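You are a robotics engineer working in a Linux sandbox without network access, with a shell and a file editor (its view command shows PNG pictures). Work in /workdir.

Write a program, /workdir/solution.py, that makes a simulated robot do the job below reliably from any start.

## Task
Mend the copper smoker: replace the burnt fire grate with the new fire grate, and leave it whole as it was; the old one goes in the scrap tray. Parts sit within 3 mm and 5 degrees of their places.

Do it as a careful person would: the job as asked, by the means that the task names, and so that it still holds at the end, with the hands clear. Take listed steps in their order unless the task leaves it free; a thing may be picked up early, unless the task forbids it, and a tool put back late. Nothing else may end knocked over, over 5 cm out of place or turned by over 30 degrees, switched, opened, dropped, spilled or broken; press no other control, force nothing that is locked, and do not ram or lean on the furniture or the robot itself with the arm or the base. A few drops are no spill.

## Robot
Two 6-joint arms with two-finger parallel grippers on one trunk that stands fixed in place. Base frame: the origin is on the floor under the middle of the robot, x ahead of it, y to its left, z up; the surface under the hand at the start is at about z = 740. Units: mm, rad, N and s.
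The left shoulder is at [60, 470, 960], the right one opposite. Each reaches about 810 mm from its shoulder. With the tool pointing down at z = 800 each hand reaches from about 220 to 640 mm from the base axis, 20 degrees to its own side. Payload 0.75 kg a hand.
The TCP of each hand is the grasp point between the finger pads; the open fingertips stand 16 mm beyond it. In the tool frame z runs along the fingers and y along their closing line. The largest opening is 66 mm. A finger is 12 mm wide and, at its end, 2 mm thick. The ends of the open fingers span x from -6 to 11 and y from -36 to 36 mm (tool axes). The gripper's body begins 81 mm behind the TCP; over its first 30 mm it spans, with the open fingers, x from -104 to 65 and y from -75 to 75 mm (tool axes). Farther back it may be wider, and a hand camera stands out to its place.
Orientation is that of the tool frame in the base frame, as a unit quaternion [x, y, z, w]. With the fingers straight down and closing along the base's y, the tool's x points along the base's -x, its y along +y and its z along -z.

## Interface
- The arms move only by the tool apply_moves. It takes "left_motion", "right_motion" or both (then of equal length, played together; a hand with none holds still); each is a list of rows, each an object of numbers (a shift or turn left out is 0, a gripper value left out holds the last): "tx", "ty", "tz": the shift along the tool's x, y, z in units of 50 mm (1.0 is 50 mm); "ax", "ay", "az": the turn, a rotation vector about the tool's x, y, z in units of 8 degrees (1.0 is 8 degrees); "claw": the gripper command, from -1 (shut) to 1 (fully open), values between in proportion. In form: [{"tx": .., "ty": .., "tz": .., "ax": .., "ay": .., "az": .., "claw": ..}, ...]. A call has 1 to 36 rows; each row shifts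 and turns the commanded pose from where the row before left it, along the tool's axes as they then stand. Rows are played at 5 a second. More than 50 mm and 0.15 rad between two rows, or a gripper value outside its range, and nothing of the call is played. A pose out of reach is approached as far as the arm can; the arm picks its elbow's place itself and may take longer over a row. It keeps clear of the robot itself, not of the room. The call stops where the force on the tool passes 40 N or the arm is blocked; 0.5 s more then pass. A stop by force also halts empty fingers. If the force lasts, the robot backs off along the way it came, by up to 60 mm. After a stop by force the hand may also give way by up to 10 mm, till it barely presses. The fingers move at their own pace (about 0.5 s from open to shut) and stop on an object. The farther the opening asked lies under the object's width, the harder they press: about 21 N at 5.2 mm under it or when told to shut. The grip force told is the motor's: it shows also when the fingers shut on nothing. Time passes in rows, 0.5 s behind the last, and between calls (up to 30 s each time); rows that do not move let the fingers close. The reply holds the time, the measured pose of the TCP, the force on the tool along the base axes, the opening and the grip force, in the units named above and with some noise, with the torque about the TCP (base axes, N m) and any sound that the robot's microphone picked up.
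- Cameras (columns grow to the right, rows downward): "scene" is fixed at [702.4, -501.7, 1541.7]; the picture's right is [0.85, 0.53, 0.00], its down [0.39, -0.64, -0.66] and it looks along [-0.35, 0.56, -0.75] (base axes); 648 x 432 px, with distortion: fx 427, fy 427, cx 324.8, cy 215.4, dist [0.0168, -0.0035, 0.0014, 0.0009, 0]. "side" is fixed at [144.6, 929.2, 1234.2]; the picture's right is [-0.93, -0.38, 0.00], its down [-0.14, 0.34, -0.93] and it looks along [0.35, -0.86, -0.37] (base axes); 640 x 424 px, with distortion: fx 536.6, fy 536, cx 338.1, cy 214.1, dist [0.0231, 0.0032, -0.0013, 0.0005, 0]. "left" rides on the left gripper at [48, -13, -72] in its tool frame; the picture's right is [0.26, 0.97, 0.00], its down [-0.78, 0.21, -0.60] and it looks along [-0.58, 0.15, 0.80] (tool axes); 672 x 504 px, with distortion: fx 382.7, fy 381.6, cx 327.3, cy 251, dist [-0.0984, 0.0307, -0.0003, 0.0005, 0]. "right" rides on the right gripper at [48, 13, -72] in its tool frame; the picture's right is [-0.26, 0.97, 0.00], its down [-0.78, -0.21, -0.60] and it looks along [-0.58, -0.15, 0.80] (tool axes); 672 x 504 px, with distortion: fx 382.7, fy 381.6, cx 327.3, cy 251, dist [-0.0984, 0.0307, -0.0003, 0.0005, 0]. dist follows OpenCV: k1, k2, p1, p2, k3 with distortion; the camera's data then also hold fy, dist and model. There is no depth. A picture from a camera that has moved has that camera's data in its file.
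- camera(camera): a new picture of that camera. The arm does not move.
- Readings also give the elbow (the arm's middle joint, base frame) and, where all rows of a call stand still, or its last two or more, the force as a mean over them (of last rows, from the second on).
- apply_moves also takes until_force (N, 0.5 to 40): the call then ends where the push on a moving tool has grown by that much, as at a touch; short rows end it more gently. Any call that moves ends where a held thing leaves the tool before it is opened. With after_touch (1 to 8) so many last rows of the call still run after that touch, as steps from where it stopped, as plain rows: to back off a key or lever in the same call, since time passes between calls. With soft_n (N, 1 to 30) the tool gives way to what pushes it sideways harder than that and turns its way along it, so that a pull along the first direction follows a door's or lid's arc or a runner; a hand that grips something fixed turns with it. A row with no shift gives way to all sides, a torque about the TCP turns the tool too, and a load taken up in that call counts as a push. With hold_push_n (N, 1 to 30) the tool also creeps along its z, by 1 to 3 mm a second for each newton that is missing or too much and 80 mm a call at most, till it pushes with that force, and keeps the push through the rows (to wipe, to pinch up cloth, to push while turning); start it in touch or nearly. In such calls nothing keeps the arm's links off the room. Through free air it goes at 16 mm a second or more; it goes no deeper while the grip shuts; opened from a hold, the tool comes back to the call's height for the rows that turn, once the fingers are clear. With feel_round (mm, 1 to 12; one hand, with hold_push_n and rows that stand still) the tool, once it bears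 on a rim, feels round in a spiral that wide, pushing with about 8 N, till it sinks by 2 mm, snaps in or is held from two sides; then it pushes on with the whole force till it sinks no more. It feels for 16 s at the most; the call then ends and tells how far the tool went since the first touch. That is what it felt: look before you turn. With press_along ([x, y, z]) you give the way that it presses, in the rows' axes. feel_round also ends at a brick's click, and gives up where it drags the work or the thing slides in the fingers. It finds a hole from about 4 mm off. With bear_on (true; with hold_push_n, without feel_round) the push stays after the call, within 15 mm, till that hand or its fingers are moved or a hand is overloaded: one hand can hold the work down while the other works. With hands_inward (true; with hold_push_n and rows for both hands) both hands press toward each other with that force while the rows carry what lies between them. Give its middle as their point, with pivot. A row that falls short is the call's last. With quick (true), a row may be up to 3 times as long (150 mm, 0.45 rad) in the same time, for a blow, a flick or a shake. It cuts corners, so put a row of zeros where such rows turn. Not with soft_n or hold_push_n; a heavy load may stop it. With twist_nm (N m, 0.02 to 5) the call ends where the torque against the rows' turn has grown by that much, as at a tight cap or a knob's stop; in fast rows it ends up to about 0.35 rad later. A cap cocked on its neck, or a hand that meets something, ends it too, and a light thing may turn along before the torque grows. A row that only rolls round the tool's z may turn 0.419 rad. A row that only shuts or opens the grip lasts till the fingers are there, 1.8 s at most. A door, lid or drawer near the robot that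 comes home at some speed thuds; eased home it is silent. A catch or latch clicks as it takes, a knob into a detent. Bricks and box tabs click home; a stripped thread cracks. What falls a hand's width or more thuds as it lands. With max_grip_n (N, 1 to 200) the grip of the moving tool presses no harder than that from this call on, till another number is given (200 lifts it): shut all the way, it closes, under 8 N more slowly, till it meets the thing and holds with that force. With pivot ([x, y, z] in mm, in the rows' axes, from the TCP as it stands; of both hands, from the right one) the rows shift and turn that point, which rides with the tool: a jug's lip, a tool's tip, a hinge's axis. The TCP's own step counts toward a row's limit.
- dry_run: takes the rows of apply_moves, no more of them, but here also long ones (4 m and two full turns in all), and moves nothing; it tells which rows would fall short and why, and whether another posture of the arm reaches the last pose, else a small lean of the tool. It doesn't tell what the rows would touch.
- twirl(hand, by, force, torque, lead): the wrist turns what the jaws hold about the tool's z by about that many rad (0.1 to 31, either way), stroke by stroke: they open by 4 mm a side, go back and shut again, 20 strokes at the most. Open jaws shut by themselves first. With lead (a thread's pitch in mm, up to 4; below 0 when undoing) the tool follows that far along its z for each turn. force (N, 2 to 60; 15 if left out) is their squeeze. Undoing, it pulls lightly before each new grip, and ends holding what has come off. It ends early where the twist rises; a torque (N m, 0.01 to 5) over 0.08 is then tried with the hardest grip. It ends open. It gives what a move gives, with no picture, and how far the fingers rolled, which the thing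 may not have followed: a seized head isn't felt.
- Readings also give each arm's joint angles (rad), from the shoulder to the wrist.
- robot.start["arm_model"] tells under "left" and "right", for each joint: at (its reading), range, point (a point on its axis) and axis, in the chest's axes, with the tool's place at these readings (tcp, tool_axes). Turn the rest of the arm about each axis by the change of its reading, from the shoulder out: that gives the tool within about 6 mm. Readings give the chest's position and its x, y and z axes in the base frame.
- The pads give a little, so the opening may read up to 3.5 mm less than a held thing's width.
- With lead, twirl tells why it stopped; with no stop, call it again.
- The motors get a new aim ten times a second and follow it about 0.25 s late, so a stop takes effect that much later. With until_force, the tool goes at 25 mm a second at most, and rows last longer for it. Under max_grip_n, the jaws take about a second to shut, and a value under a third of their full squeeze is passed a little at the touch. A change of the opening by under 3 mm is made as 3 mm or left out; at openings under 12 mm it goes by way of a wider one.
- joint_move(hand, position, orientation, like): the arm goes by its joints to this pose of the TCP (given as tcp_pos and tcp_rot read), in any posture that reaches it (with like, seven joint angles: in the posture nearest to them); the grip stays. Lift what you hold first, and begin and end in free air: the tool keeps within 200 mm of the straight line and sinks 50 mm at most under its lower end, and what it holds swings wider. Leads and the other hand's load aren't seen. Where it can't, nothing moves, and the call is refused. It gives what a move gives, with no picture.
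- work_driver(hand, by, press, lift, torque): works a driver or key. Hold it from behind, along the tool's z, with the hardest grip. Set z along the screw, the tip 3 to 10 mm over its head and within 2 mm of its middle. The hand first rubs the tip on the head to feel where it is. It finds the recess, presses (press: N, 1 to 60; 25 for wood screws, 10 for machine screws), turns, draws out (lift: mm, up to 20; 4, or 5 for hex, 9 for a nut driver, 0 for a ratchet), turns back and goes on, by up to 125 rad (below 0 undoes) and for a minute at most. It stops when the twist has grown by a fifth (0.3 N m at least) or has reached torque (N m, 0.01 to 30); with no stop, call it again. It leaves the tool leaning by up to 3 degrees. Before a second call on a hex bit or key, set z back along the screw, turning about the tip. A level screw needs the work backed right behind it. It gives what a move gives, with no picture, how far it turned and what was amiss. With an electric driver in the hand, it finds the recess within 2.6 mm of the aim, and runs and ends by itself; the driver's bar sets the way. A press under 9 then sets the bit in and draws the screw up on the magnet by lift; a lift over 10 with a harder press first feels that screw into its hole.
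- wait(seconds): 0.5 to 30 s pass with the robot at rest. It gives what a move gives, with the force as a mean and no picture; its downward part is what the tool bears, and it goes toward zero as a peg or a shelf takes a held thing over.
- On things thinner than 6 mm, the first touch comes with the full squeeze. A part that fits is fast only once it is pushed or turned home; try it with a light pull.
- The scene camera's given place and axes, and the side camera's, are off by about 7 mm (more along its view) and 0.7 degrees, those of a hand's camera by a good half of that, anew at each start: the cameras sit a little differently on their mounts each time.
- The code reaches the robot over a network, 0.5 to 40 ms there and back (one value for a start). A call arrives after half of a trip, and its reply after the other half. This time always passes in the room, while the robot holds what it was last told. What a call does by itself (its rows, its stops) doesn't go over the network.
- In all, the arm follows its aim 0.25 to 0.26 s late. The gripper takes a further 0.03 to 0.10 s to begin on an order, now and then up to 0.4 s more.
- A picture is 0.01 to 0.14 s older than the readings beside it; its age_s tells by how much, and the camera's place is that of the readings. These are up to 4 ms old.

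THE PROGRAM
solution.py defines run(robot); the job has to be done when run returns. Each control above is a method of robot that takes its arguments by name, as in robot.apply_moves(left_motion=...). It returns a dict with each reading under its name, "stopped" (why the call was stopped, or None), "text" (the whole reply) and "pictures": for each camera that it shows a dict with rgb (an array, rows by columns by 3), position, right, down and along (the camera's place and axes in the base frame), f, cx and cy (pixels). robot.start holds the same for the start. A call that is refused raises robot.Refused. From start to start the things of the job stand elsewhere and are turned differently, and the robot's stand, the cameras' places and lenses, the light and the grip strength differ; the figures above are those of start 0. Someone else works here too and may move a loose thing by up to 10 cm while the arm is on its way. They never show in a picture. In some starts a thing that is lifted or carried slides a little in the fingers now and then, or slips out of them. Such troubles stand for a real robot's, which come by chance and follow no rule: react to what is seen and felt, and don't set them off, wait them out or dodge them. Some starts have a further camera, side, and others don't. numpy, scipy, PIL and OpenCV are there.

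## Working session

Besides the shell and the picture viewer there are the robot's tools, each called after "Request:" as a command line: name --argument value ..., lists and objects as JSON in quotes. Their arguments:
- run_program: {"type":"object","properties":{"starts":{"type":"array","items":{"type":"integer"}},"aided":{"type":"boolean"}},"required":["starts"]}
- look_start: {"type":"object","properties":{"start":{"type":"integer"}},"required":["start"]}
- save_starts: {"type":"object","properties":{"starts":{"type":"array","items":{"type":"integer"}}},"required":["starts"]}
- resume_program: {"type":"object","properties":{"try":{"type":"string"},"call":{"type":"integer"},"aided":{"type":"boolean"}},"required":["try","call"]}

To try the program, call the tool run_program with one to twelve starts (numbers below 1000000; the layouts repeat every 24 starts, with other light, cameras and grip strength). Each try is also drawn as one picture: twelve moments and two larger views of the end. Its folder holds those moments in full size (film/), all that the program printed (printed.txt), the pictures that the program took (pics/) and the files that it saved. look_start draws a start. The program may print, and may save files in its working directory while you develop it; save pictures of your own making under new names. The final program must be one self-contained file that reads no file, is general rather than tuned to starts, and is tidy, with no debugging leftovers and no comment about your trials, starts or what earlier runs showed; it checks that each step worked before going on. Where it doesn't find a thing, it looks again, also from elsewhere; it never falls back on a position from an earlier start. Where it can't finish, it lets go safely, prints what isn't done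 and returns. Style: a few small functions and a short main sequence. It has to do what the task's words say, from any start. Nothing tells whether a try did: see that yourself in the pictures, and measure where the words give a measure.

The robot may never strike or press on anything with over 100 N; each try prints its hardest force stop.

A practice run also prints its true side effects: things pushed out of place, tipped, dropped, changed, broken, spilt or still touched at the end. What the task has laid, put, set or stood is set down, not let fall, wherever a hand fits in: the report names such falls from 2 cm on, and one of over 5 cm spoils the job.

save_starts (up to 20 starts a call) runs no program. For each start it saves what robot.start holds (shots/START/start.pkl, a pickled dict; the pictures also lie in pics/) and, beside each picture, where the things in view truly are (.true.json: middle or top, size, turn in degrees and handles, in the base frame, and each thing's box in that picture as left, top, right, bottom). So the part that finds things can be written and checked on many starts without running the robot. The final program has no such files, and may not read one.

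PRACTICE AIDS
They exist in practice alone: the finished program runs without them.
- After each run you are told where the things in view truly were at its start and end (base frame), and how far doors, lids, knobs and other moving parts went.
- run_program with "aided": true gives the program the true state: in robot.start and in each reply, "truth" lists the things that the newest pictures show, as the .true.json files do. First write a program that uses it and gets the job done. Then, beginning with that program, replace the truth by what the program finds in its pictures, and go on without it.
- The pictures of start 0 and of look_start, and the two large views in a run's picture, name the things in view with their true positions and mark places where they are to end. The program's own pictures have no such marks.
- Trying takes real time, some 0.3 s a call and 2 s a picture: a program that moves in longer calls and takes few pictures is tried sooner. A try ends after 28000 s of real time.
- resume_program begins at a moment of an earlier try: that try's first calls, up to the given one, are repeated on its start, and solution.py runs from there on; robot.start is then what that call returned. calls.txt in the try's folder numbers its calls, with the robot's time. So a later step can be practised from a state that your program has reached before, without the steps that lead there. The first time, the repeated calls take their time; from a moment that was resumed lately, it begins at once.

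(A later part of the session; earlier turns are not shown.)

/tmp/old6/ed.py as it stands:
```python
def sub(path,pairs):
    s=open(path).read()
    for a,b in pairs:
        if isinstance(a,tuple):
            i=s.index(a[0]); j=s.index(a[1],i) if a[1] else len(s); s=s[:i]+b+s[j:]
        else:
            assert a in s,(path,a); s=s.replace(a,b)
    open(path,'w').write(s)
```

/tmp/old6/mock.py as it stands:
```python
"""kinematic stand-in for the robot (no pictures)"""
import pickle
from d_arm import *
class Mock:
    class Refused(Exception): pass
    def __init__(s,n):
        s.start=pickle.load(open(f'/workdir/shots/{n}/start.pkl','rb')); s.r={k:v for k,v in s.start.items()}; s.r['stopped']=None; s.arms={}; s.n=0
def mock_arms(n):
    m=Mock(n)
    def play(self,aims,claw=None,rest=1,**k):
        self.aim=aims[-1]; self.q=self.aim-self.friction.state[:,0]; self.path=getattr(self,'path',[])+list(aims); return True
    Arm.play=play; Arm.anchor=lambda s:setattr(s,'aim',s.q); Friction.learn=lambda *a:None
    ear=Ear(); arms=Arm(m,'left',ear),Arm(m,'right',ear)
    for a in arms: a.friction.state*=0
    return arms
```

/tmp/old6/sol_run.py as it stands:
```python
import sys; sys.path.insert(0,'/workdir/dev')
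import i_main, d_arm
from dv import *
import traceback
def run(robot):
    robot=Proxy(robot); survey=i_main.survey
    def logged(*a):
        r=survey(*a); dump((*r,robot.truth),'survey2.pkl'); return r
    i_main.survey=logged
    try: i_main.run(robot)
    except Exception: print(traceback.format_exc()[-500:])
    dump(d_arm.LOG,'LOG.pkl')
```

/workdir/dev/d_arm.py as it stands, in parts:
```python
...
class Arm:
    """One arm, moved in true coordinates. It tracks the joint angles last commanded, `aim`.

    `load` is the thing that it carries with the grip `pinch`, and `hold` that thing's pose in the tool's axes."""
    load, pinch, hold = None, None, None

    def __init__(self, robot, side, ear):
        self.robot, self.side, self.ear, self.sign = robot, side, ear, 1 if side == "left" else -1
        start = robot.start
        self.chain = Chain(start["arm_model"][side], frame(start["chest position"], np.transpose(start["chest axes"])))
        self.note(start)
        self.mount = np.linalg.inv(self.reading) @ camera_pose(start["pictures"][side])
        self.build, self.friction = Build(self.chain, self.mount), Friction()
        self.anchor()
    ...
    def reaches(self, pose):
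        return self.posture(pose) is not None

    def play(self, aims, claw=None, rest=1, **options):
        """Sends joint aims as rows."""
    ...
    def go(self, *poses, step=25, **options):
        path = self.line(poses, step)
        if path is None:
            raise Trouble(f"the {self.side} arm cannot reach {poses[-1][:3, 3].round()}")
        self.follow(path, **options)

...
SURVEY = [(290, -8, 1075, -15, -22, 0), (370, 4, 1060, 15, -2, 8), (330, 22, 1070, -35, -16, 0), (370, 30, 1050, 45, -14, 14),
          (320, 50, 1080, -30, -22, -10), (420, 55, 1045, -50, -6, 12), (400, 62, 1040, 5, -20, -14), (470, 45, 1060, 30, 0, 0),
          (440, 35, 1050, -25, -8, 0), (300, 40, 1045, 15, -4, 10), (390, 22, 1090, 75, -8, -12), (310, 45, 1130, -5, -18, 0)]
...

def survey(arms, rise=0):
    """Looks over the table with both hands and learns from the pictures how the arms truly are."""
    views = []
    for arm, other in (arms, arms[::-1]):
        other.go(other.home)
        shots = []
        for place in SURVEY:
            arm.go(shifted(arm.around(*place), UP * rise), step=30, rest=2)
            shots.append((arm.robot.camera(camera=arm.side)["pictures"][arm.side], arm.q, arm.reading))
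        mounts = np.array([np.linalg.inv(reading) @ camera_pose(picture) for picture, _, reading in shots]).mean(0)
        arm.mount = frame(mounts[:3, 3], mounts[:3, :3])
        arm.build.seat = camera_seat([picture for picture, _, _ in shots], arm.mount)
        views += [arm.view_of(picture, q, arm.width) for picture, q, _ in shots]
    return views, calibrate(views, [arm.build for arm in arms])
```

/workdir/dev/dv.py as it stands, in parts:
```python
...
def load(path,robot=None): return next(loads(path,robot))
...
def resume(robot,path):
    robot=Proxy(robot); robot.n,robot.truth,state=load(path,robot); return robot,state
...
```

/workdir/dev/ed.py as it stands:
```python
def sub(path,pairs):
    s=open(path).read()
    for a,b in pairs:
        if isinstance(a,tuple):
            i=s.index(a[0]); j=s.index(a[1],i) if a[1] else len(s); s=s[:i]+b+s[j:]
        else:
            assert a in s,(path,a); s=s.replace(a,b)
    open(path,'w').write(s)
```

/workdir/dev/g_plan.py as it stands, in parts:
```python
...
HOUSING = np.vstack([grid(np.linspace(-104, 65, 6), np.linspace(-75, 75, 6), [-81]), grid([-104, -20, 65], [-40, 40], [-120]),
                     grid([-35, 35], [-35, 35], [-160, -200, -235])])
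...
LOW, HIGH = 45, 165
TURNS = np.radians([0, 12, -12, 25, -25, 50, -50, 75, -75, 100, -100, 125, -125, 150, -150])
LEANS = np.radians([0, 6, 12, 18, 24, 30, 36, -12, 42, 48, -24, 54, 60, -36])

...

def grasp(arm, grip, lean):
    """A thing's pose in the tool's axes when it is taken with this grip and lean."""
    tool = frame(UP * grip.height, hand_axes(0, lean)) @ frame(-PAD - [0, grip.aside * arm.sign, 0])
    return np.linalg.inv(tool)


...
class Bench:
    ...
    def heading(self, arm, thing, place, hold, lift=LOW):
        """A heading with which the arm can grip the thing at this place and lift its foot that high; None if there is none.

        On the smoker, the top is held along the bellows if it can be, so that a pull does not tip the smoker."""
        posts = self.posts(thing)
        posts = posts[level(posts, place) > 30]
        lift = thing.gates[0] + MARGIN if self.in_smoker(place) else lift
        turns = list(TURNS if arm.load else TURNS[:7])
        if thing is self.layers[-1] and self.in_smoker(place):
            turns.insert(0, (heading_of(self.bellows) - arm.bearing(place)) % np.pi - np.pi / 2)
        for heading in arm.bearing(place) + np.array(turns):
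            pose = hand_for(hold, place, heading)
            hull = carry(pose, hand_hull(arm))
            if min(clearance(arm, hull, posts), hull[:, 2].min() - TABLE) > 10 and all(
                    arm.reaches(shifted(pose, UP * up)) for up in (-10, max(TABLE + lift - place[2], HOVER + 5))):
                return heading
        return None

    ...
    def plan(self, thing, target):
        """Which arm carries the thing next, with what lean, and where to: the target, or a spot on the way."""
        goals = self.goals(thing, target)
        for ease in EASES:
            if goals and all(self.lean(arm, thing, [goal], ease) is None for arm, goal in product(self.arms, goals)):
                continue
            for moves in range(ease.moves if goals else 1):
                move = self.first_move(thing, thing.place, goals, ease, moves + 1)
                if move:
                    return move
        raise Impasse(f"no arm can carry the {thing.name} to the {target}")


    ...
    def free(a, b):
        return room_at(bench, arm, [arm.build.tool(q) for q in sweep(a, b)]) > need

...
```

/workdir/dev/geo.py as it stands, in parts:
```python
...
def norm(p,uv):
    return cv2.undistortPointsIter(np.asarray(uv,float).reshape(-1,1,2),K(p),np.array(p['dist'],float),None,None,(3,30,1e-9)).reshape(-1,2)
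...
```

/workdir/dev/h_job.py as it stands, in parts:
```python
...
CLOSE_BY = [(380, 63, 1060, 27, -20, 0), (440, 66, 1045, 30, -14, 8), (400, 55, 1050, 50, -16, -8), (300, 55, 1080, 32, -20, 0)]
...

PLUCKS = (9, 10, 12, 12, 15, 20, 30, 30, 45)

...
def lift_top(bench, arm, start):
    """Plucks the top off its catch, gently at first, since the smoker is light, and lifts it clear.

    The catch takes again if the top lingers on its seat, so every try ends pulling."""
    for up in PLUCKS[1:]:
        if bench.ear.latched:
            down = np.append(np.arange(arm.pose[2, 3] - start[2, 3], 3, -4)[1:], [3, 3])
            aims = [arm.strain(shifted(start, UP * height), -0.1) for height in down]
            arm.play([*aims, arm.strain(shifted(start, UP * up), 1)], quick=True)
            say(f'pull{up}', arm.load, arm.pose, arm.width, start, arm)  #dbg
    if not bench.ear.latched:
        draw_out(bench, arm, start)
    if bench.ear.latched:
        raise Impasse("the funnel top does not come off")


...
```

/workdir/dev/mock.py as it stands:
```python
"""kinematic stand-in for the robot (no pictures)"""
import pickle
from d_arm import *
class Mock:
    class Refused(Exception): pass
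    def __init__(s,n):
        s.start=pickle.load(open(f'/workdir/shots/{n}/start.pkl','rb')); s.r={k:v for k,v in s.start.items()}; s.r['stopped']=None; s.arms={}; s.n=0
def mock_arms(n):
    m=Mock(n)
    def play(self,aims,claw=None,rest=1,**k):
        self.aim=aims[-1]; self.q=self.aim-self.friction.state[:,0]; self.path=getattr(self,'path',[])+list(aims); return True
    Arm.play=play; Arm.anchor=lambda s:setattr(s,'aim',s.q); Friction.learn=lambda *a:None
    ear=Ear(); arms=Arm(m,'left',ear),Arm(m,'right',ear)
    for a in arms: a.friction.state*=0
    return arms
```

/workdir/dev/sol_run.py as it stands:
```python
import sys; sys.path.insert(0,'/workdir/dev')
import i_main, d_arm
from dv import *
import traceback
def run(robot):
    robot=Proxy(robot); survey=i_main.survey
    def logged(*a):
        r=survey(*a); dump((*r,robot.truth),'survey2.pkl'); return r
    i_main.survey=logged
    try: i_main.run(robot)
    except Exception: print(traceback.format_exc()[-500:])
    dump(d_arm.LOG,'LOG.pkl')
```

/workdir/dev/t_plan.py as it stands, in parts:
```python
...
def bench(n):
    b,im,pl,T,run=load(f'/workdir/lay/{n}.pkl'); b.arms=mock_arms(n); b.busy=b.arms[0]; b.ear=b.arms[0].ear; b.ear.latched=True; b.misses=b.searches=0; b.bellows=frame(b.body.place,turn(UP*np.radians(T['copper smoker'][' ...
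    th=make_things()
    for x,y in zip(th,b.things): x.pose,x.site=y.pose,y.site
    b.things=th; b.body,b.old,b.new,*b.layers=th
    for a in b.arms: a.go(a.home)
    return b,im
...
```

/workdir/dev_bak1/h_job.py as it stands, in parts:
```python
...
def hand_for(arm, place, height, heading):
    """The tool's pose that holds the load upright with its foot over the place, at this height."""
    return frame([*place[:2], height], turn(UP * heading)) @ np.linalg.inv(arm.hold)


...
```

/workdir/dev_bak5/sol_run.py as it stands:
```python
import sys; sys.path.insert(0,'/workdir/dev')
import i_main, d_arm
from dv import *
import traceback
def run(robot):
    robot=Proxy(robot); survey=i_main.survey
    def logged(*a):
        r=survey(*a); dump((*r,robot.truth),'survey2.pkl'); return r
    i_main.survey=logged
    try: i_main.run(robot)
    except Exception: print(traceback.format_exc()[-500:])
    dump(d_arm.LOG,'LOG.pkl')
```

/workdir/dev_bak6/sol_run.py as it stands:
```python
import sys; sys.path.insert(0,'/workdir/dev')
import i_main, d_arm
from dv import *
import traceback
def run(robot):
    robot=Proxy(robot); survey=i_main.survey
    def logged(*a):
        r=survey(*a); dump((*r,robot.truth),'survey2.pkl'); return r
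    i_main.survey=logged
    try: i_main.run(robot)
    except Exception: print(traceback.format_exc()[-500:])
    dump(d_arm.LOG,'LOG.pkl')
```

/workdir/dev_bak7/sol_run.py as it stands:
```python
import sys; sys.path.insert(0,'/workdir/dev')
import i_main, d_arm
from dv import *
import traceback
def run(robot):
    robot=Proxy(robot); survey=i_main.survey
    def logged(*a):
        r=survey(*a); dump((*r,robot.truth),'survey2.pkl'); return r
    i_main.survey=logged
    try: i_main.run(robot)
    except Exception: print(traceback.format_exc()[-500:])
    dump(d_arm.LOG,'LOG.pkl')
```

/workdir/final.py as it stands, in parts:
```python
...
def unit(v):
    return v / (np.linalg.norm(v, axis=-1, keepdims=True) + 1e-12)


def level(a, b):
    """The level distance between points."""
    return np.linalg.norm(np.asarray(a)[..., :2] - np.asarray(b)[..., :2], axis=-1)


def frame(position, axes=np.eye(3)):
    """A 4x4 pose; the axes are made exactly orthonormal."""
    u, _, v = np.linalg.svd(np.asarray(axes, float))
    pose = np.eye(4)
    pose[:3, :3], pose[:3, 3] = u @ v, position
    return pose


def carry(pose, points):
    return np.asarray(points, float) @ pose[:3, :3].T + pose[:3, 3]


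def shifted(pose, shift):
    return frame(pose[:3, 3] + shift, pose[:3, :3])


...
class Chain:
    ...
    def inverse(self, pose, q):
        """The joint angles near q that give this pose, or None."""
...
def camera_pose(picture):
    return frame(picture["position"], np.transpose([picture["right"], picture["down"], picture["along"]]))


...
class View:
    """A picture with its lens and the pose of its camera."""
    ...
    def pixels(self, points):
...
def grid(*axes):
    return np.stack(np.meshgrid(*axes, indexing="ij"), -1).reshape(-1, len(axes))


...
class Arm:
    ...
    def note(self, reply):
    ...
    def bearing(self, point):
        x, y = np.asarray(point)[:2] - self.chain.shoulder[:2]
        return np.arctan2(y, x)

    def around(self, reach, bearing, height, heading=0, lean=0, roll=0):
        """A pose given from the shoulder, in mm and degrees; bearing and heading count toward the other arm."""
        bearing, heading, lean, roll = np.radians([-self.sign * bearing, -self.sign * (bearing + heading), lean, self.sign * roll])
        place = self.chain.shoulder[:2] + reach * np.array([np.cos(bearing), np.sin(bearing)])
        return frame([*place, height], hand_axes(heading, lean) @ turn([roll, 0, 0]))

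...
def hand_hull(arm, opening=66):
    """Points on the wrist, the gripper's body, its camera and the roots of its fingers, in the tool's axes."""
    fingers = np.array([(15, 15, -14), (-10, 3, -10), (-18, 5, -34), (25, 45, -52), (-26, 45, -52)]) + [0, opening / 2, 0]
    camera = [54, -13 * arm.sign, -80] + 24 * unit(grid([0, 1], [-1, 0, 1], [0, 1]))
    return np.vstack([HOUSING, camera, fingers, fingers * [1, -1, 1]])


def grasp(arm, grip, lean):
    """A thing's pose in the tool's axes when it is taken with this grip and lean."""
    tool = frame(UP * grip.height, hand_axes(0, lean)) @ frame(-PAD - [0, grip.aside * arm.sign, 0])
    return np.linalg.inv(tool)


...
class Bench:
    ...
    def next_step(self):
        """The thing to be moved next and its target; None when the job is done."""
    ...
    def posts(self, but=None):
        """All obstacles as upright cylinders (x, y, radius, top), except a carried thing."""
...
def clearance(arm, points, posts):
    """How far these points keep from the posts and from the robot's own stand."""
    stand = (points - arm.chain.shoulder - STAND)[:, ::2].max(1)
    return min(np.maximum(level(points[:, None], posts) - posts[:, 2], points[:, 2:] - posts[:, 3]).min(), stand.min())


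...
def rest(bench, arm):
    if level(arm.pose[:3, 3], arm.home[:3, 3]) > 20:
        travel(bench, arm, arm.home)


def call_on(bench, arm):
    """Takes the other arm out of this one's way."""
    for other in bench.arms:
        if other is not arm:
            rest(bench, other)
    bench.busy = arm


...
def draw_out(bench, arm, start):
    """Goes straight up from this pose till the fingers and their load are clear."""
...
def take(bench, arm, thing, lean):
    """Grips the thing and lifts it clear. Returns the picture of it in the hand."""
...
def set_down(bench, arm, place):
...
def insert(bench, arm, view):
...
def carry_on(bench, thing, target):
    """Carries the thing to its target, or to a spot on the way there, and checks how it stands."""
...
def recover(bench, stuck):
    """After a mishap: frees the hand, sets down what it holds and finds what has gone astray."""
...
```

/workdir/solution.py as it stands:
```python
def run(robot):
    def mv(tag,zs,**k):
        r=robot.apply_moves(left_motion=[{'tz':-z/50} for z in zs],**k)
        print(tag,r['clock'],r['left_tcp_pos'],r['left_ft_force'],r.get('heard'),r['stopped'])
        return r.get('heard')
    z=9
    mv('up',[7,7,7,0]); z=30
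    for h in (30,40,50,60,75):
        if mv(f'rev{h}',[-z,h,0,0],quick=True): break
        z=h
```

```bash
cd /workdir && cat > /tmp/sv.py <<'E'
from i_main import *
from mock import mock_arms
arms=mock_arms(0); a=arms[1]
for pl in SURVEY+CLOSE_BY:
    out=''
    for rise in (0,-12,8):
        pose=shifted(a.around(*pl),UP*rise)
        q=a.chain.inverse(pose,np.array([-a.sign*a.bearing(pose[:3,3]),.4,1.4,0,1.2,0]))
        m=np.ptp(a.chain.range,axis=1)/2-0.06-np.abs(q-a.chain.range.mean(1)); out+=f'  j{m.argmin()} {np.degrees(m.min()):.1f} bend {q[2]:.2f}'
    print(pl,out)
E
./py /tmp/sv.py; grep -h "^pull" runs/07[456]*/log.txt | cut -d' ' -f1 | sort | uniq -c; sed -n '/^def take_stock/,/^def check_hold/p' dev/h_job.py
```

```text
(290, -8, 1075, -15, -22, 0)   j4 10.8 bend 1.56  j4 13.1 bend 1.60  j4 9.3 bend 1.53
(370, 4, 1060, 15, -2, 8)   j4 27.3 bend 1.47  j4 29.6 bend 1.51  j4 25.8 bend 1.45
(330, 22, 1070, -35, -16, 0)   j4 17.6 bend 1.49  j4 19.9 bend 1.53  j4 16.1 bend 1.47
(370, 30, 1050, 45, -14, 14)   j4 11.9 bend 1.28  j4 14.2 bend 1.32  j4 10.3 bend 1.26
(320, 50, 1080, -30, -22, -10)   j4 5.8 bend 1.38  j4 8.2 bend 1.42  j4 4.3 bend 1.35
(420, 55, 1045, -50, -6, 12)   j4 38.1 bend 1.45  j4 40.3 bend 1.49  j4 36.7 bend 1.42
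(400, 62, 1040, 5, -20, -14)   j4 11.9 bend 1.18  j4 14.1 bend 1.22  j4 10.3 bend 1.15
(470, 45, 1060, 30, 0, 0)   j4 23.3 bend 1.00  j4 25.8 bend 1.05  j4 21.5 bend 0.96
(440, 35, 1050, -25, -8, 0)   j4 19.1 bend 1.08  j4 21.6 bend 1.13  j4 17.5 bend 1.05
(300, 40, 1045, 15, -4, 10)   j4 29.8 bend 1.77  j4 32.1 bend 1.80  j4 28.3 bend 1.74
(390, 22, 1090, 75, -8, -12)   j4 36.5 bend 1.49  j4 38.8 bend 1.53  j4 35.0 bend 1.46
(310, 45, 1130, -5, -18, 0)   j4 2.2 bend 1.29  j4 4.6 bend 1.34  j4 0.5 bend 1.25
(380, 63, 1060, 27, -20, 0)   j4 10.9 bend 1.23  j4 13.2 bend 1.27  j4 9.4 bend 1.20
(440, 66, 1045, 30, -14, 8)   j4 7.9 bend 0.91  j4 10.5 bend 0.96  j4 6.1 bend 0.87
(400, 55, 1050, 50, -16, -8)   j4 26.5 bend 1.38  j4 28.7 bend 1.42  j4 25.1 bend 1.35
(300, 55, 1080, 32, -20, 0)   j4 13.2 bend 1.54  j4 15.4 bend 1.58  j4 11.7 bend 1.52
      3 pull10
      2 pull12
      1 pull15
      2 pull8
def take_stock(bench):
    """Looks over the whole table again and finds whatever is not where it was."""
    views, rise = [], RISES[bench.searches % len(RISES)]
    bench.searches += 1
    for arm in bench.arms:
        call_on(bench, arm)
        rest(bench, arm)
        for place in SURVEY + CLOSE_BY:
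            arm.go(shifted(arm.around(*place), UP * rise), step=30, claw=1, rest=2)
            views.append(arm.look())
    dv.dump((views, bench), f'stock{bench.searches}.pkl')  #dbg
    bench.bellows, bench.bare = find_bellows(views, bench.body.place), np.maximum(bench.bare, bare_table(views))
    for thing in bench.things:
        if thing.site in ("table", "lying", "askew") and thing.fit(views, thing.pose, [3, 3, 3, 0.01, 0.01], bench.near(thing))[1] < SURE:
            thing.site = "lost"
    for thing in bench.things:
        if thing.site == "lost":
            hunt(bench, thing, views)
            say(f'FOUND {thing.site}', thing, arm=arm)  #dbg


def check_hold(bench, arm):
```

```bash
cd /workdir/dev && python3 - <<'E'
from ed import sub
sub('d_arm.py',[
("def survey(arms, rise=0):",'''def lookouts(arm, places, rise):
    """The poses at these places of a survey, as far as they are in reach."""
    return filter(arm.reaches, [shifted(arm.around(*place), UP * rise) for place in places])


def survey(arms, rise=0):'''),
("""        for place in SURVEY:
            arm.go(shifted(arm.around(*place), UP * rise), step=30, rest=2)""","""        for pose in lookouts(arm, SURVEY, rise):
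            arm.go(pose, step=30, rest=2)"""),
])
sub('h_job.py',[
("""        for place in SURVEY + CLOSE_BY:
            arm.go(shifted(arm.around(*place), UP * rise), step=30, claw=1, rest=2)""","""        for pose in lookouts(arm, SURVEY + CLOSE_BY, rise):
            arm.go(pose, step=30, claw=1, rest=2)""")])
E
cd ..; cat > /tmp/m5.py <<'E'
from t_plan import *
class Stop(Exception): pass
C={0:[(708,40),(733,40),(698,75),(720,87),(673,100),(685,122),(698,5),(720,-8)],12:[(710,28),(697,-19)],18:[(695,37),(682,84),(635,98),(682,-11)],20:[(706,-37),(694,11),(646,24)]}
for n,ps in C.items():
    b,_=bench(n)
    def shake(b,count,th):
        if th is b.new: raise Stop
    try: play(b,move=False,shake=shake)
    except Stop: pass
    th=b.new
    for p in ps:
        th.pose=frame([*p,TABLE]); posts=b.posts(th); posts=posts[level(posts,th.place)>30]; out=''
        for arm in b.arms:
            for lean in range(24,85,6):
                hold=grasp(arm,th.grip,np.radians(lean)); cs=[]
                for tn in np.radians([0,6,-6,12,-12,18,-18,25,-25]):
                    pose=hand_for(hold,th.place,arm.bearing(th.place)+tn)
                    if all(arm.reaches(shifted(pose,UP*u)) for u in (-10,45)): cs.append(clearance(arm,carry(pose,hand_hull(arm)),posts))
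                if cs: out+=f' {arm.side[0]}{lean}:{max(cs):.0f}'
        print(n,p,[round(level(a.chain.shoulder,p)) for a in b.arms],out)
E
./py /tmp/m5.py
```

```text
0 (708, 40) [778, 824] 
0 (733, 40) [798, 844] 
0 (698, 75) [750, 839]  l54:4 l60:3 l66:1 l72:-2 l78:-1 l84:-9
0 (720, 87) [763, 863]  l60:-7 l66:-7 l72:-8 l78:-6 l84:-11
0 (673, 100) [716, 837]  l42:10 l48:9 l54:9 l60:4 l66:-2 l72:-1 l78:1 l84:-6
0 (685, 122) [715, 861]  l42:2 l48:5 l54:4 l60:4 l66:1 l72:-2 l78:-3 l84:-10
0 (698, 5) [789, 795] 
0 (720, -8) [815, 805] 
12 (710, 28) [786, 819] 
12 (697, -19) [803, 781] 
18 (695, 37) [769, 813]  l60:7 l66:6 l72:5 l78:5 l84:-7
18 (682, 84) [732, 833]  l48:8 l54:4 l60:2 l66:-3 l72:-0 l78:-3 l84:-8
18 (635, 98) [685, 808]  l30:8 l36:7 l42:7 l48:8 l54:4 l60:4 l66:-8 l72:-10 l78:-9 l84:-10
18 (682, -11) [786, 773]  r66:63 r72:65
20 (706, -37) [821, 778] 
20 (694, 11) [783, 796] 
20 (646, 24) [736, 766]  l48:6 l54:3 l60:4 l66:-3 l72:-2 l78:-1 l84:-7 r60:18 r66:25 r72:33 r78:25 r84:4
```

```bash
cd /workdir && cat > /tmp/gr.py <<'E'
import pickle,sys
from i_main import *
ims=[]
for n in range(0,40):
    s=pickle.load(open(f'/workdir/shots/{n}/start.pkl','rb'))
    for cam in ('scene','side'):
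        if cam not in s['pictures']: continue
        p=s['pictures'][cam]; v=View(p,camera_pose(p))
        for side in('left','right'):
            T=frame(s[side+'_tcp_pos'],Rotation.from_quat(s[side+'_tcp_rot']).as_matrix())
            c=v.pixels(carry(T,[[0,0,-90]]))[0]; d=np.linalg.norm(T[:3,3]-v.eye); R=int(p['f']*170/d)
            if R>85 and R<c[0]<p['rgb'].shape[1]-R and R*.6<c[1]<p['rgb'].shape[0]-R:
                im=cv2.resize(np.uint8(255*(p['rgb']/255.)**.6),None,fx=2,fy=2,interpolation=cv2.INTER_CUBIC)
                for z in(-81,-111):
                    q=np.int32(2*v.pixels(carry(T,[[-104,-75,z],[65,-75,z],[65,75,z],[-104,75,z]]))); cv2.polylines(im,[q],True,(0,255,0),1)
                im=cv2.getRectSubPix(im,(4*R,4*R),(float(2*c[0]),float(2*c[1]))); ims.append((R,cv2.resize(im,(400,400))))
ims=[i for r,i in sorted(ims,key=lambda x:-x[0])][:9]; print(len(ims)); ims+=[ims[0]*0]*(-len(ims)%3)
cv2.imwrite('/workdir/v/gr.png',np.vstack([np.hstack(ims[i:i+3]) for i in range(0,len(ims),3)])[...,::-1])
E
./py /tmp/gr.py
```

```text
9
```

View /workdir/v/gr.png

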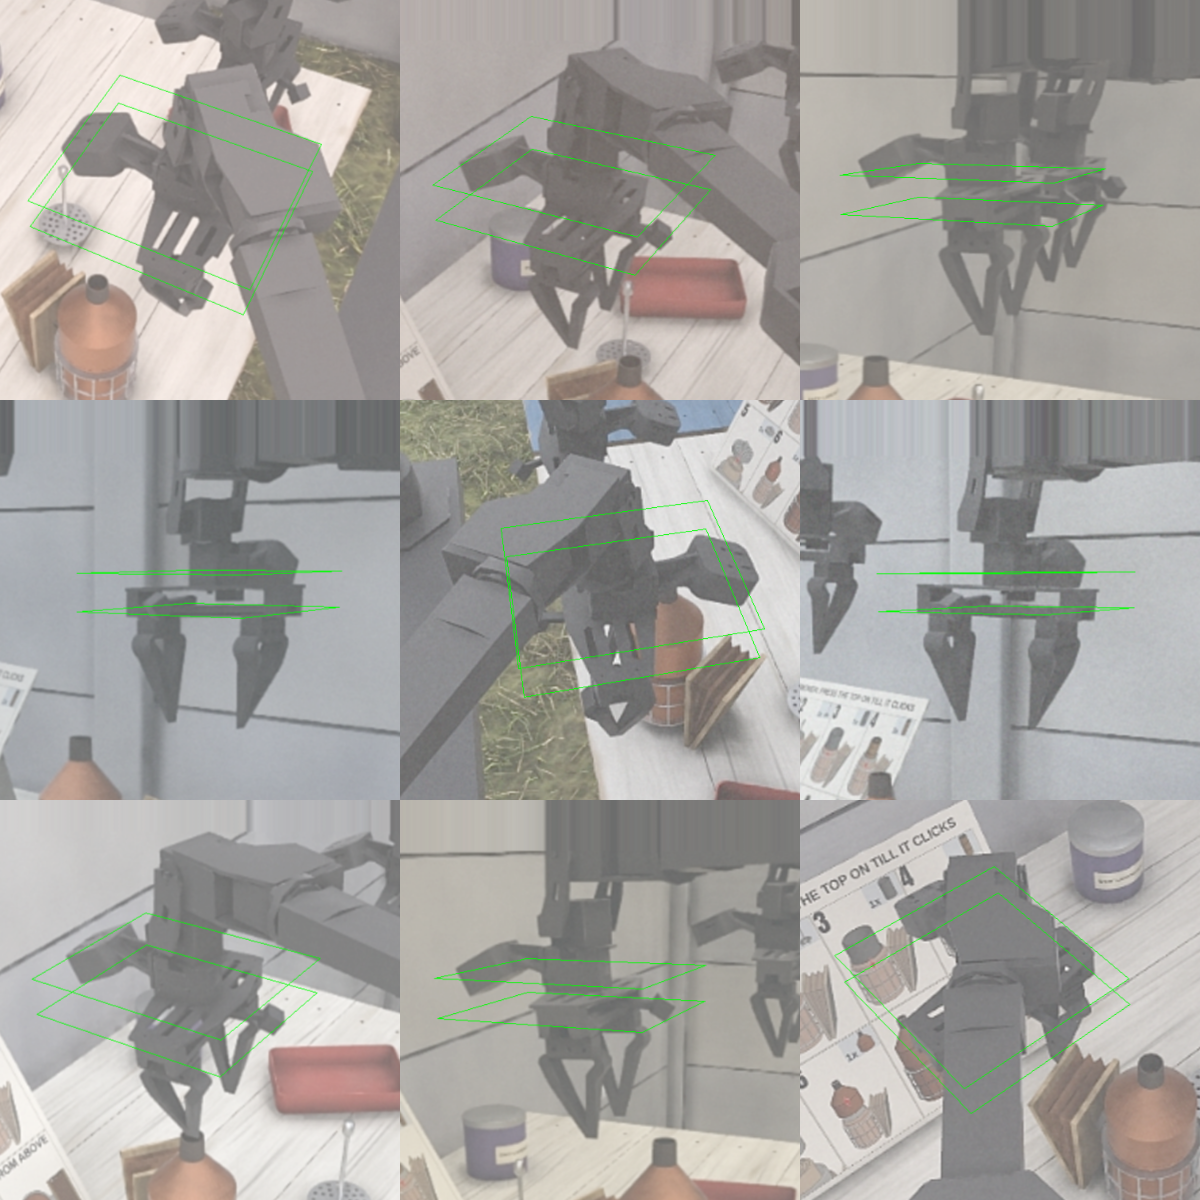

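```bash
cd /workdir && sed -i 's/^                for z in(-81,-111):/                for box,col in ((grid([-36,36],[-75,75],[-78,-102]),(0,255,0)),(grid([-108,-30],[-30,30],[-95,-142]),(255,0,0)),(grid([30,72],[-30,30],[-62,-102]),(0,0,255))):/; s/^                    q=np.int32(2\*v.pixels(carry(T,\[\[-104.*/                    q=np.int32(2*v.pixels(carry(T,box))); [cv2.line(im,q[i],q[j],col,1) for i in range(8) for j in range(i) if bin(i^j).count("1")==1]/' /tmp/gr.py && ./py /tmp/gr.py
```

```text
9
```

View /workdir/v/gr.png

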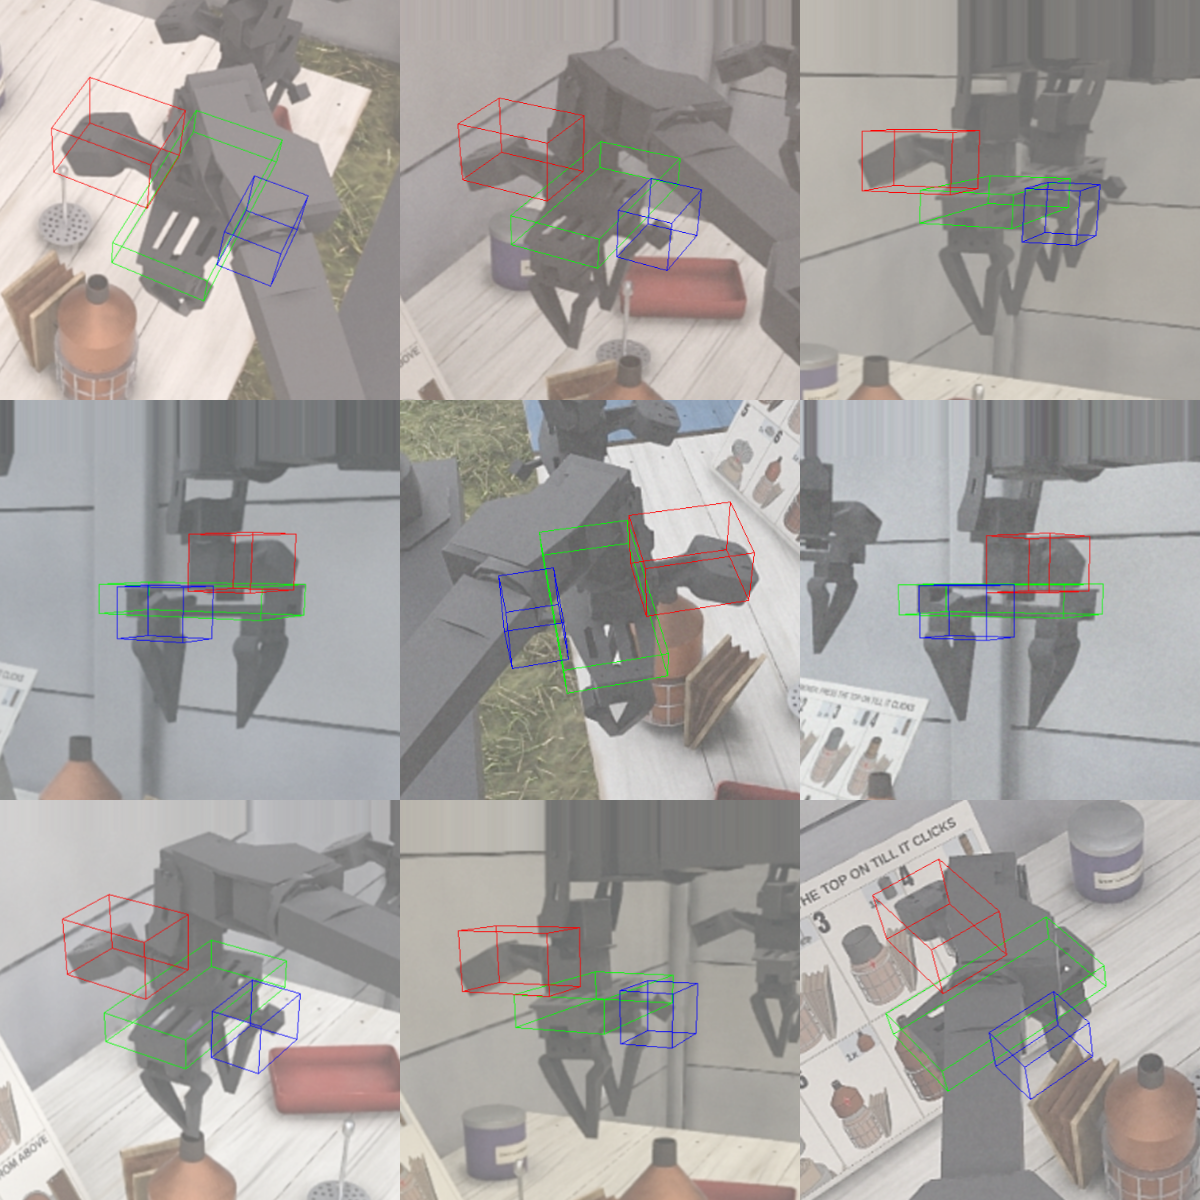

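```bash
cd /workdir/dev && python3 - <<'E'
from ed import sub
sub('g_plan.py',[
(("LEANS = np.radians","def grasp("),'''LEANS = np.radians([0, 6, 12, 18, 24, 30, 36, -12, 42, 48, -24, 54, 60, -36, 66, 72])

# Ways to carry a thing, the easiest first: how high the arm must be able to lift it where it takes it and where it puts it,
# how many of the leans it may use at the smoker and elsewhere, in how many moves, and whether the hand may come very close to things.
Ease = namedtuple("Ease", "lifts smoker_leans leans moves snug", defaults=[False])
EASES = [Ease((HIGH, HIGH), 4, 4, 2), Ease((LOW, HIGH), 4, 14, 2), Ease((LOW, LOW), 4, 14, 3), Ease((LOW, LOW), 8, 14, 3),
         Ease((LOW, LOW), 8, 16, 3, snug=True)]


def hand_hull(arm, opening=66):
    """Points on the wrist, the gripper's body, its camera and the roots of its fingers, in the tool's axes.

    The gripper's body is cross-shaped. Unless the arm is to work snugly, the whole box round it is kept free."""
    housing = HOUSING[np.abs(HOUSING[:, :2]).min(1) <= 40] if arm.snug else HOUSING
    fingers = np.array([(15, 15, -14), (-10, 3, -10), (-18, 5, -34), (25, 45, -52), (-26, 45, -52)]) + [0, opening / 2, 0]
    camera = [54, -13 * arm.sign, -80] + 24 * unit(grid([0, 1], [-1, 0, 1], [0, 1]))
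    return np.vstack([housing, camera, fingers, fingers * [1, -1, 1]])


'''),
("hull[:, 2].min() - TABLE) > 10 and all(","hull[:, 2].min() - TABLE) > (4 if arm.snug else 10) and all("),
("""        for ease in EASES:
            if goals and""","""        for ease in EASES:
            for arm in self.arms:
                arm.snug = ease.snug
            if goals and"""),
])
sub('d_arm.py',[("    load, pinch, hold = None, None, None\n","    load, pinch, hold, snug = None, None, None, False\n")])
sub('h_job.py',[
("PLUCKS = (9, 10, 12, 12, 15, 20, 30, 30, 45)","PLUCKS = (9, 10, 12, 12, 15, 20, 30, 30, 45, 50, 60, 60, 75, 75)"),
("""    The catch takes again if the top lingers on its seat, so every try ends pulling.\"\"\"""",
"""    The catch takes again if the top lingers on its seat, so every try ends pulling.
    The last tries dip and rise without a pause, which tugs hardest when the smoker is just over the table.\"\"\""""),
("-4)[1:], [3, 3])\n","-4)[1:], [3, 3]) if up < 50 else [0]\n"),
])
E
cd ..; cat > /tmp/m6.py <<'E'
from t_plan import *
class Stop(Exception): pass
C={0:[(706,82),(698,75),(720,87),(673,100),(685,122)],18:[(695,37),(682,84),(635,98),(682,-11)],20:[(646,24)]}
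for n,p in [(n,p) for n,ps in C.items() for p in ps][int(sys.argv[1])::2]:
    b,_=bench(n); done=[]
    def shake(b,count,th):
        if th is b.new and not done: th.pose=frame([*p,TABLE]); done.append(1); return True
    t=time.time(); ok,out=play(b,shake=shake); print(n,p,ok,out[out.index('~'):],round(time.time()-t),flush=True)
E
(./py /tmp/m6.py 0 > /tmp/m6a.txt 2>&1 &); ./py /tmp/m6.py 1; sleep 8; cat /tmp/m6a.txt
```

```text
0 (698, 75) True ~new:l54^210 new:l0^150 lin:l0^174 fue:l0^174 spa:l0^184 fun:l0^187  6
0 (673, 100) True ~new:l42^257 new:l0^150 lin:l0^174 fue:l0^174 spa:l0^184 fun:l0^187  13
18 (695, 37) True ~new:l60^180 new:l0^150 lin:l0^159 fue:l0^174 spa:l0^184 fun:l0^187  6
18 (635, 98) True ~new:l36^227 lin:l0^159 fue:l0^174 spa:l0^184 fun:l0^187  6
20 (646, 24) True ~new:l48^150 new:l0^150 lin:l0^174 fue:l0^174 spa:l0^184 fun:l0^202  6
0 (706, 82) True ~new:l54^210 new:l0^150 lin:l0^174 fue:l0^174 spa:l0^184 fun:l0^187  6
0 (720, 87) True ~new:l60^225 new:l0^150 lin:l0^174 fue:l0^174 spa:l0^184 fun:l0^187  6
0 (685, 122) True ~new:l48^190 new:l0^150 lin:l0^174 fue:l0^174 spa:l0^184 fun:l0^187  9
18 (682, 84) True ~new:l48^210 new:l0^150 lin:l0^159 fue:l0^174 spa:l0^184 fun:l0^187  6
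18 (682, -11) True ~new:r72^165 new:l0^150 lin:l0^159 fue:l0^174 spa:l0^184 fun:l0^187  6
```

```bash
cd /workdir && cp dev/sol_run.py solution.py
```

```text
(no output)
```

Request:
run_program --starts '[120,122]' --aided true

```text
start 120: the program ran to its end; ended at 739 s after 396 calls; force stops 0; side effects: none; picture: runs/084_start120/film.png
truly, at the start (base frame, mm): copper smoker middle [449.0, 131.0, 807.0], turned -14.0 degrees; new fire grate middle [640.0, 37.0, 810.0], turned -177.0 degrees; smoker funnel top middle [417.0, 139.0, 905.0], turned -14.0 degrees; scrap tray top [436.0, -190.0, 744.0], turned -81.0 degrees; scrap tray middle [436.0, -190.0, 757.0], turned -81.0 degrees
truly, at the end (base frame, mm): copper smoker middle [448.0, 131.0, 807.0], turned -14.0 degrees; new fire grate middle [415.0, 139.0, 814.0], turned -171.0 degrees; fuel cartridge middle [417.0, 141.0, 829.0], turned -15.0 degrees; spark screen middle [416.0, 139.0, 898.0], turned -14.0 degrees; smoker funnel top middle [416.0, 139.0, 905.0], turned -14.0 degrees; burnt fire grate middle [437.0, -189.0, 814.0], turned -55.0 degrees; scrap tray top [436.0, -190.0, 744.0], turned -81.0 degrees; smoker leaflet middle [669.0, 363.0, 873.0], turned -88.0 degrees; scrap tray middle [436.0, -190.0, 757.0], turned -81.0 degrees
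Done: the smoker is whole, with its new grate, and the burnt one is in the tray.

start 122: the program ran to its end; ended at 774 s after 425 calls; force stops 0; side effects: none; picture: runs/084_start122/film.png
truly, at the start (base frame, mm): copper smoker middle [356.0, 168.0, 807.0], turned 46.0 degrees; new fire grate middle [578.0, 206.0, 810.0], turned -117.0 degrees; smoker funnel top middle [333.0, 144.0, 905.0], turned 46.0 degrees; scrap tray top [384.0, -133.0, 744.0], turned -77.0 degrees; scrap tray middle [384.0, -133.0, 757.0], turned -77.0 degrees
truly, at the end (base frame, mm): copper smoker middle [359.0, 170.0, 807.0], turned 48.0 degrees; new fire grate middle [336.0, 144.0, 814.0], turned -140.0 degrees; fuel cartridge middle [336.0, 145.0, 829.0], turned 48.0 degrees; spark screen middle [337.0, 145.0, 898.0], turned 49.0 degrees; smoker funnel top middle [337.0, 145.0, 905.0], turned 46.0 degrees; burnt fire grate middle [389.0, -131.0, 814.0], turned 9.0 degrees; scrap tray top [384.0, -132.0, 744.0], turned -77.0 degrees; smoker leaflet middle [613.0, 603.0, 873.0], turned -83.0 degrees; scrap tray middle [384.0, -132.0, 757.0], turned -77.0 degrees
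Done: the smoker is whole, with its new grate, and the burnt one is in the tray.
```

```bash
cd /workdir; grep -n "pull\|grip fun" runs/084_start122/log.txt | cut -c1-150; grep -n "pull\|CK\|PLAN" runs/084_start120/log.txt | cut -c1-110; cat dev/dv.py | sed -n 1,80p
```

```text
7:grip fun @334.0 149.1 851.8 d(-1.7 0.6 4.6) t(0.3 -0.3) 24.50 F(-3.0 3.6 -11.8) n63 
8:pull10 fun @338.2 145.6 960.3 d(-0.4 -0.2 3.1) t(-0.7 0.4) 24.50 F(-3.4 4.2 -13.3) n64 
9:pull12 fun @337.7 144.4 960.7 d(-0.9 -1.4 3.6) t(-0.8 0.4) 24.50 F(-1.3 2.6 -11.7) n65 
10:pull12 fun @337.5 145.1 957.5 d(-1.1 -0.6 0.3) t(-0.9 0.8) 24.50 F(-2.0 2.9 -13.7) n66 
11:pull15 fun @337.6 144.4 962.5 d(-1.0 -1.3 5.3) t(-1.1 0.8) 24.50 F(-2.0 1.8 -14.0) n67 
12:pull20 fun @338.1 145.1 962.8 d(-0.4 -0.7 5.7) t(-1.1 1.1) 24.50 F(-0.1 0.3 -14.2) n68 
13:pull30 fun @337.7 145.5 970.7 d(-0.9 -0.3 13.6) t(-1.3 1.4) 24.50 F(0.3 -0.9 -13.1) n69 
14:pull30 fun @338.5 144.6 972.5 d(-0.0 -1.2 15.4) t(-1.0 1.1) 24.50 F(-1.9 0.5 -14.1) n70 
15:pull45 fun @338.4 144.2 986.5 d(-0.1 -1.5 29.4) t(-1.4 1.3) 24.50 F(-0.7 -0.5 -14.6) n71 
16:pull50 fun @340.7 141.7 1001.3 d(2.1 -4.0 44.2) t(-0.4 0.4) 24.50 F(-1.6 0.9 -6.8) n72 pop
216:grip fun @355.6 420.2 738.8 d(-0.7 -0.0 -0.3) t(-0.0 0.2) 24.50 F(3.8 0.2 7.0) n395 
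1:CK 52 smo
2:PLAN left 0 [404 404 740] fun
15:CK 76 smo
16:PLAN left 0 [420 564 740] spa
29:CK 98 smo
30:PLAN left 0 [340 308 740] fue
43:CK 118 smo
44:PLAN left 0 [468 308 740] lin
57:CK 139 smo
58:PLAN left 6 [324 -12 740] bur
71:CK 160 smo
72:PLAN right 0 [ 436. -188.  744.] bur
85:CK 183 smo
86:PLAN left 42 [500 468 740] new
97:CK 209 smo
98:PLAN left 0 [413. 141. 744.] new
122:CK 246 smo
123:PLAN left 0 [412. 141. 764.] lin
150:CK 294 smo
151:PLAN left 0 [412. 141. 764.] fue
170:CK 328 smo
171:PLAN left 0 [412. 141. 884.] spa
189:CK 357 smo
190:PLAN left 0 [412. 141. 848.] fun
"""dev harness: counting/logging robot proxy, checkpoints"""
import pickle, os, time, sys
import numpy as np
np.set_printoptions(suppress=True,linewidth=200,precision=2)
class Proxy:
    def __init__(s,robot,n=0):
        s.r=robot; s.n=n; s.start=robot.start; s.Refused=robot.Refused; s.truth={}; s.upd(robot.start); s.last=None
    def upd(s,r):
        for t in r.get('truth') or []:
            if 'centre' in t: s.truth[t['name']]=t
    def __getattr__(s,name):
        f=getattr(s.r,name)
        def g(**k):
            r=f(**k)
            if name!='dry_run': s.n+=1
            s.upd(r); s.last=r
            extra={a:b for a,b in r.items() if not a.startswith(('left','right','chest','text','clock','pictures','truth','stopped','taken','stops so far'))}
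            if r.get('stopped') or set(extra)-{'heard'} or extra.get('heard') not in (None,'pop','snap') or 'short' in r['text']: print('  !!',s.n,r.get('stopped'),extra,[l for l in r['text'].split('\n') if 'short' in l])
            return r
        return g
class P(pickle.Pickler):
    def persistent_id(s,o): return 'robot' if isinstance(o,Proxy) else None
import b_see,cv2,glob
def _get(v):
    d={**v.__dict__,'free':np.packbits(v.free>.5),'codes':None}
    if 'file' in d: d['rgb']=None
    return d
def _set(v,d):
    v.__dict__.update(d); v.__dict__.pop('slopes',None)
    if v.rgb is None: v.rgb=np.ascontiguousarray(cv2.imread(v.file)[...,::-1])
    v.free=np.float32(v.free if v.free.ndim==2 else np.unpackbits(v.free)[:v.rgb[...,0].size].reshape(v.rgb.shape[:2]))
def _copy(v):
    c=object.__new__(b_see.View); c.__dict__.update(v.__dict__); return c
b_see.View.__getstate__,b_see.View.__setstate__,b_see.View.__copy__=_get,_set,_copy
def dump(o,path,mode='wb'):
    with open(path,mode) as f: P(f).dump(o)
def loads(path,robot=None):
    with open(path,'rb') as f:
        while f.peek(1):
            u=pickle.Unpickler(f); u.persistent_load=lambda i:robot; yield u.load()
def load(path,robot=None): return next(loads(path,robot))
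def checkpoint(robot,state):
    dump((robot.n,robot.truth,state),f'ck{robot.n}.pkl'); print('CHECKPOINT',os.getcwd(),robot.n)
def resume(robot,path):
    robot=Proxy(robot); robot.n,robot.truth,state=load(path,robot); return robot,state
def st(arm,tag='',goal=None):
    from a_kin import gap,turn_of
    p=arm.pose
    print(arm.robot.n,tag,arm.side,p[:3,3].round(1),'' if goal is None else gap(p,goal)*[1,1,1,57.3,57.3,57.3],'F',arm.force,'w',arm.width,arm.reply[arm.side+'_grasp_force'],'t',arm.reply['clock'])
NAMES={'bur':'burnt fire grate','new':'new fire grate','lin':'fire liner','fue':'fuel cartridge','spa':'spark screen','fun':'smoker funnel top','smo':'copper smoker'}
LINES=[]
def true_foot(robot,key):
    t=[v for k,v in robot.truth.items() if NAMES[key].split()[-1] in k and (key not in('bur','new') or key in k) and (key!='smo' or 'copper' in k)]
    if not t: return None
    t=t[0]; c=np.array(t['centre'],float); c[2]=t['foot_top_z'][0]
    if key=='smo': a=np.radians(t['yaw']); c[:2]-=33.5*np.array([np.cos(a),np.sin(a)])
    return c,t['tilt']
FITS=[]
def say(tag,thing,pose=None,share=None,ref=None,arm=None,views=None,others=()):
    import copy
    if views:
        for v in views:
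            if not hasattr(v,'file') and os.path.isdir('pics'):
                name=os.path.abspath(max(glob.glob('pics/*.png'),key=lambda s:int(s[5:].split('_')[0])))
                im=cv2.imread(name)
                if im is not None and np.array_equal(im[...,::-1],v.rgb): v.file=name
        dump((tag,thing,pose,share,list(views),list(others),len(LINES)+1),'FITS.pkl','ab')
    k=thing.name[:3]; s=f'{tag} {k}'
    f=lambda v:' '.join(f'{x:.1f}' for x in v)
    if pose is not None:
        ref=thing.pose if ref is None else ref
        s+=f' @{f(pose[:3,3])} d({f(pose[:3,3]-ref[:3,3])}) t({f(np.degrees(pose[:2,2]))}) {share:.2f}'
    if arm is not None:
        s+=f' F({f(arm.force)}) n{arm.robot.n} {arm.reply.get("heard") or ""}'
        if tag[:5] in('TRUTH','FOUND') and hasattr(arm.robot,'truth'): s+=' true '+' body '.join(str(None) if t is None else f'{f(t[0])} t{t[1]}' for t in (true_foot(arm.robot,k),true_foot(arm.robot,'smo')))+f' me {f(thing.place)}'
    LINES.append(s)
    with open('log.txt','a') as o: o.write(s+'\n')
def step(b):
    r=b.arms[0].robot
    if hasattr(r,'truth'): dump((r.n,r.truth,(b,0)),f'ck{r.n}.pkl'); say(f'CK {r.n}',b.body)
```

```bash
cd /workdir && cat > solution.py <<'E'
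import sys; sys.path.insert(0,'/workdir/dev')
from xl import *
import traceback
def run(robot):
    robot,(b,_)=resume(robot,'/workdir/runs/084_start120/ck183.pkl')
    for a in b.arms: a.robot=robot; a.note(robot.start); a.snug=True
    try:
        arm=b.arms[0]; goal=np.array([704.,80,TABLE]); call_on(b,arm)
        lean=b.lean(arm,b.new,[b.new.place,goal],EASES[-1]); print('lean',np.degrees(lean))
        take(b,arm,b.new,lean); set_down(b,arm,goal); draw_out(b,arm,arm.pose); rest(b,arm)
        b.new.pose=frame([640,37,TABLE]); b.new.site='table'
        for _ in range(5):
            step=b.next_step(); dv.step(b)
            if step[0] is not b.new: break
            try: carry_on(b,*step)
            except Trouble as e: print('Mishap',e); recover(b,False)
    except Exception: print(traceback.format_exc()[-700:])
E
sed -n 180,184p runs/084_start120/calls.txt
```

```text
180 379.9 s apply_moves
181 382.0 s apply_moves
182 383.6 s apply_moves
183 383.6 s camera
184 389.3 s apply_moves
```

Request:
resume_program --try "084_start120" --call 182

```text
start 120: the program ran to its end; ended at 400 s after 5 calls; force stops 0; side effects: none; picture: runs/085_start120/film.png
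truly, at the start (base frame, mm): copper smoker middle [449.0, 131.0, 807.0], turned -14.0 degrees; new fire grate middle [640.0, 37.0, 810.0], turned -177.0 degrees; smoker funnel top middle [417.0, 139.0, 905.0], turned -14.0 degrees; scrap tray top [436.0, -190.0, 744.0], turned -81.0 degrees; scrap tray middle [436.0, -190.0, 757.0], turned -81.0 degrees
truly, at the end (base frame, mm): copper smoker middle [448.0, 131.0, 808.0], turned -14.0 degrees; new fire grate middle [640.0, 37.0, 810.0], turned -177.0 degrees; steel fire liner middle [474.0, 305.0, 796.0], turned 9.0 degrees; fuel cartridge middle [345.0, 305.0, 805.0], turned -2.0 degrees; smoker funnel top middle [411.0, 401.0, 797.0], turned 79.0 degrees; burnt fire grate middle [437.0, -189.0, 814.0], turned -55.0 degrees; scrap tray top [436.0, -190.0, 744.0], turned -81.0 degrees; smoker leaflet middle [669.0, 363.0, 873.0], turned -88.0 degrees; scrap tray middle [436.0, -190.0, 757.0], turned -81.0 degrees; dry lavender tin middle [840.0, -250.0, 790.0], turned -102.0 degrees
lean 54.0
Traceback (most recent call last):
  File "solution.py", line 10, in run
    take(b,arm,b.new,lean); set_down(b,arm,goal); draw_out(b,arm,arm.pose); rest(b,arm)
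    ~~~~^^^^^^^^^^^^^^^^^^
  File "/workdir/dev/h_job.py", line 254, in take
    raise Trouble(f"the {thing.name} is no longer under the hand")
d_arm.Trouble: the new grate is no longer under the hand
```

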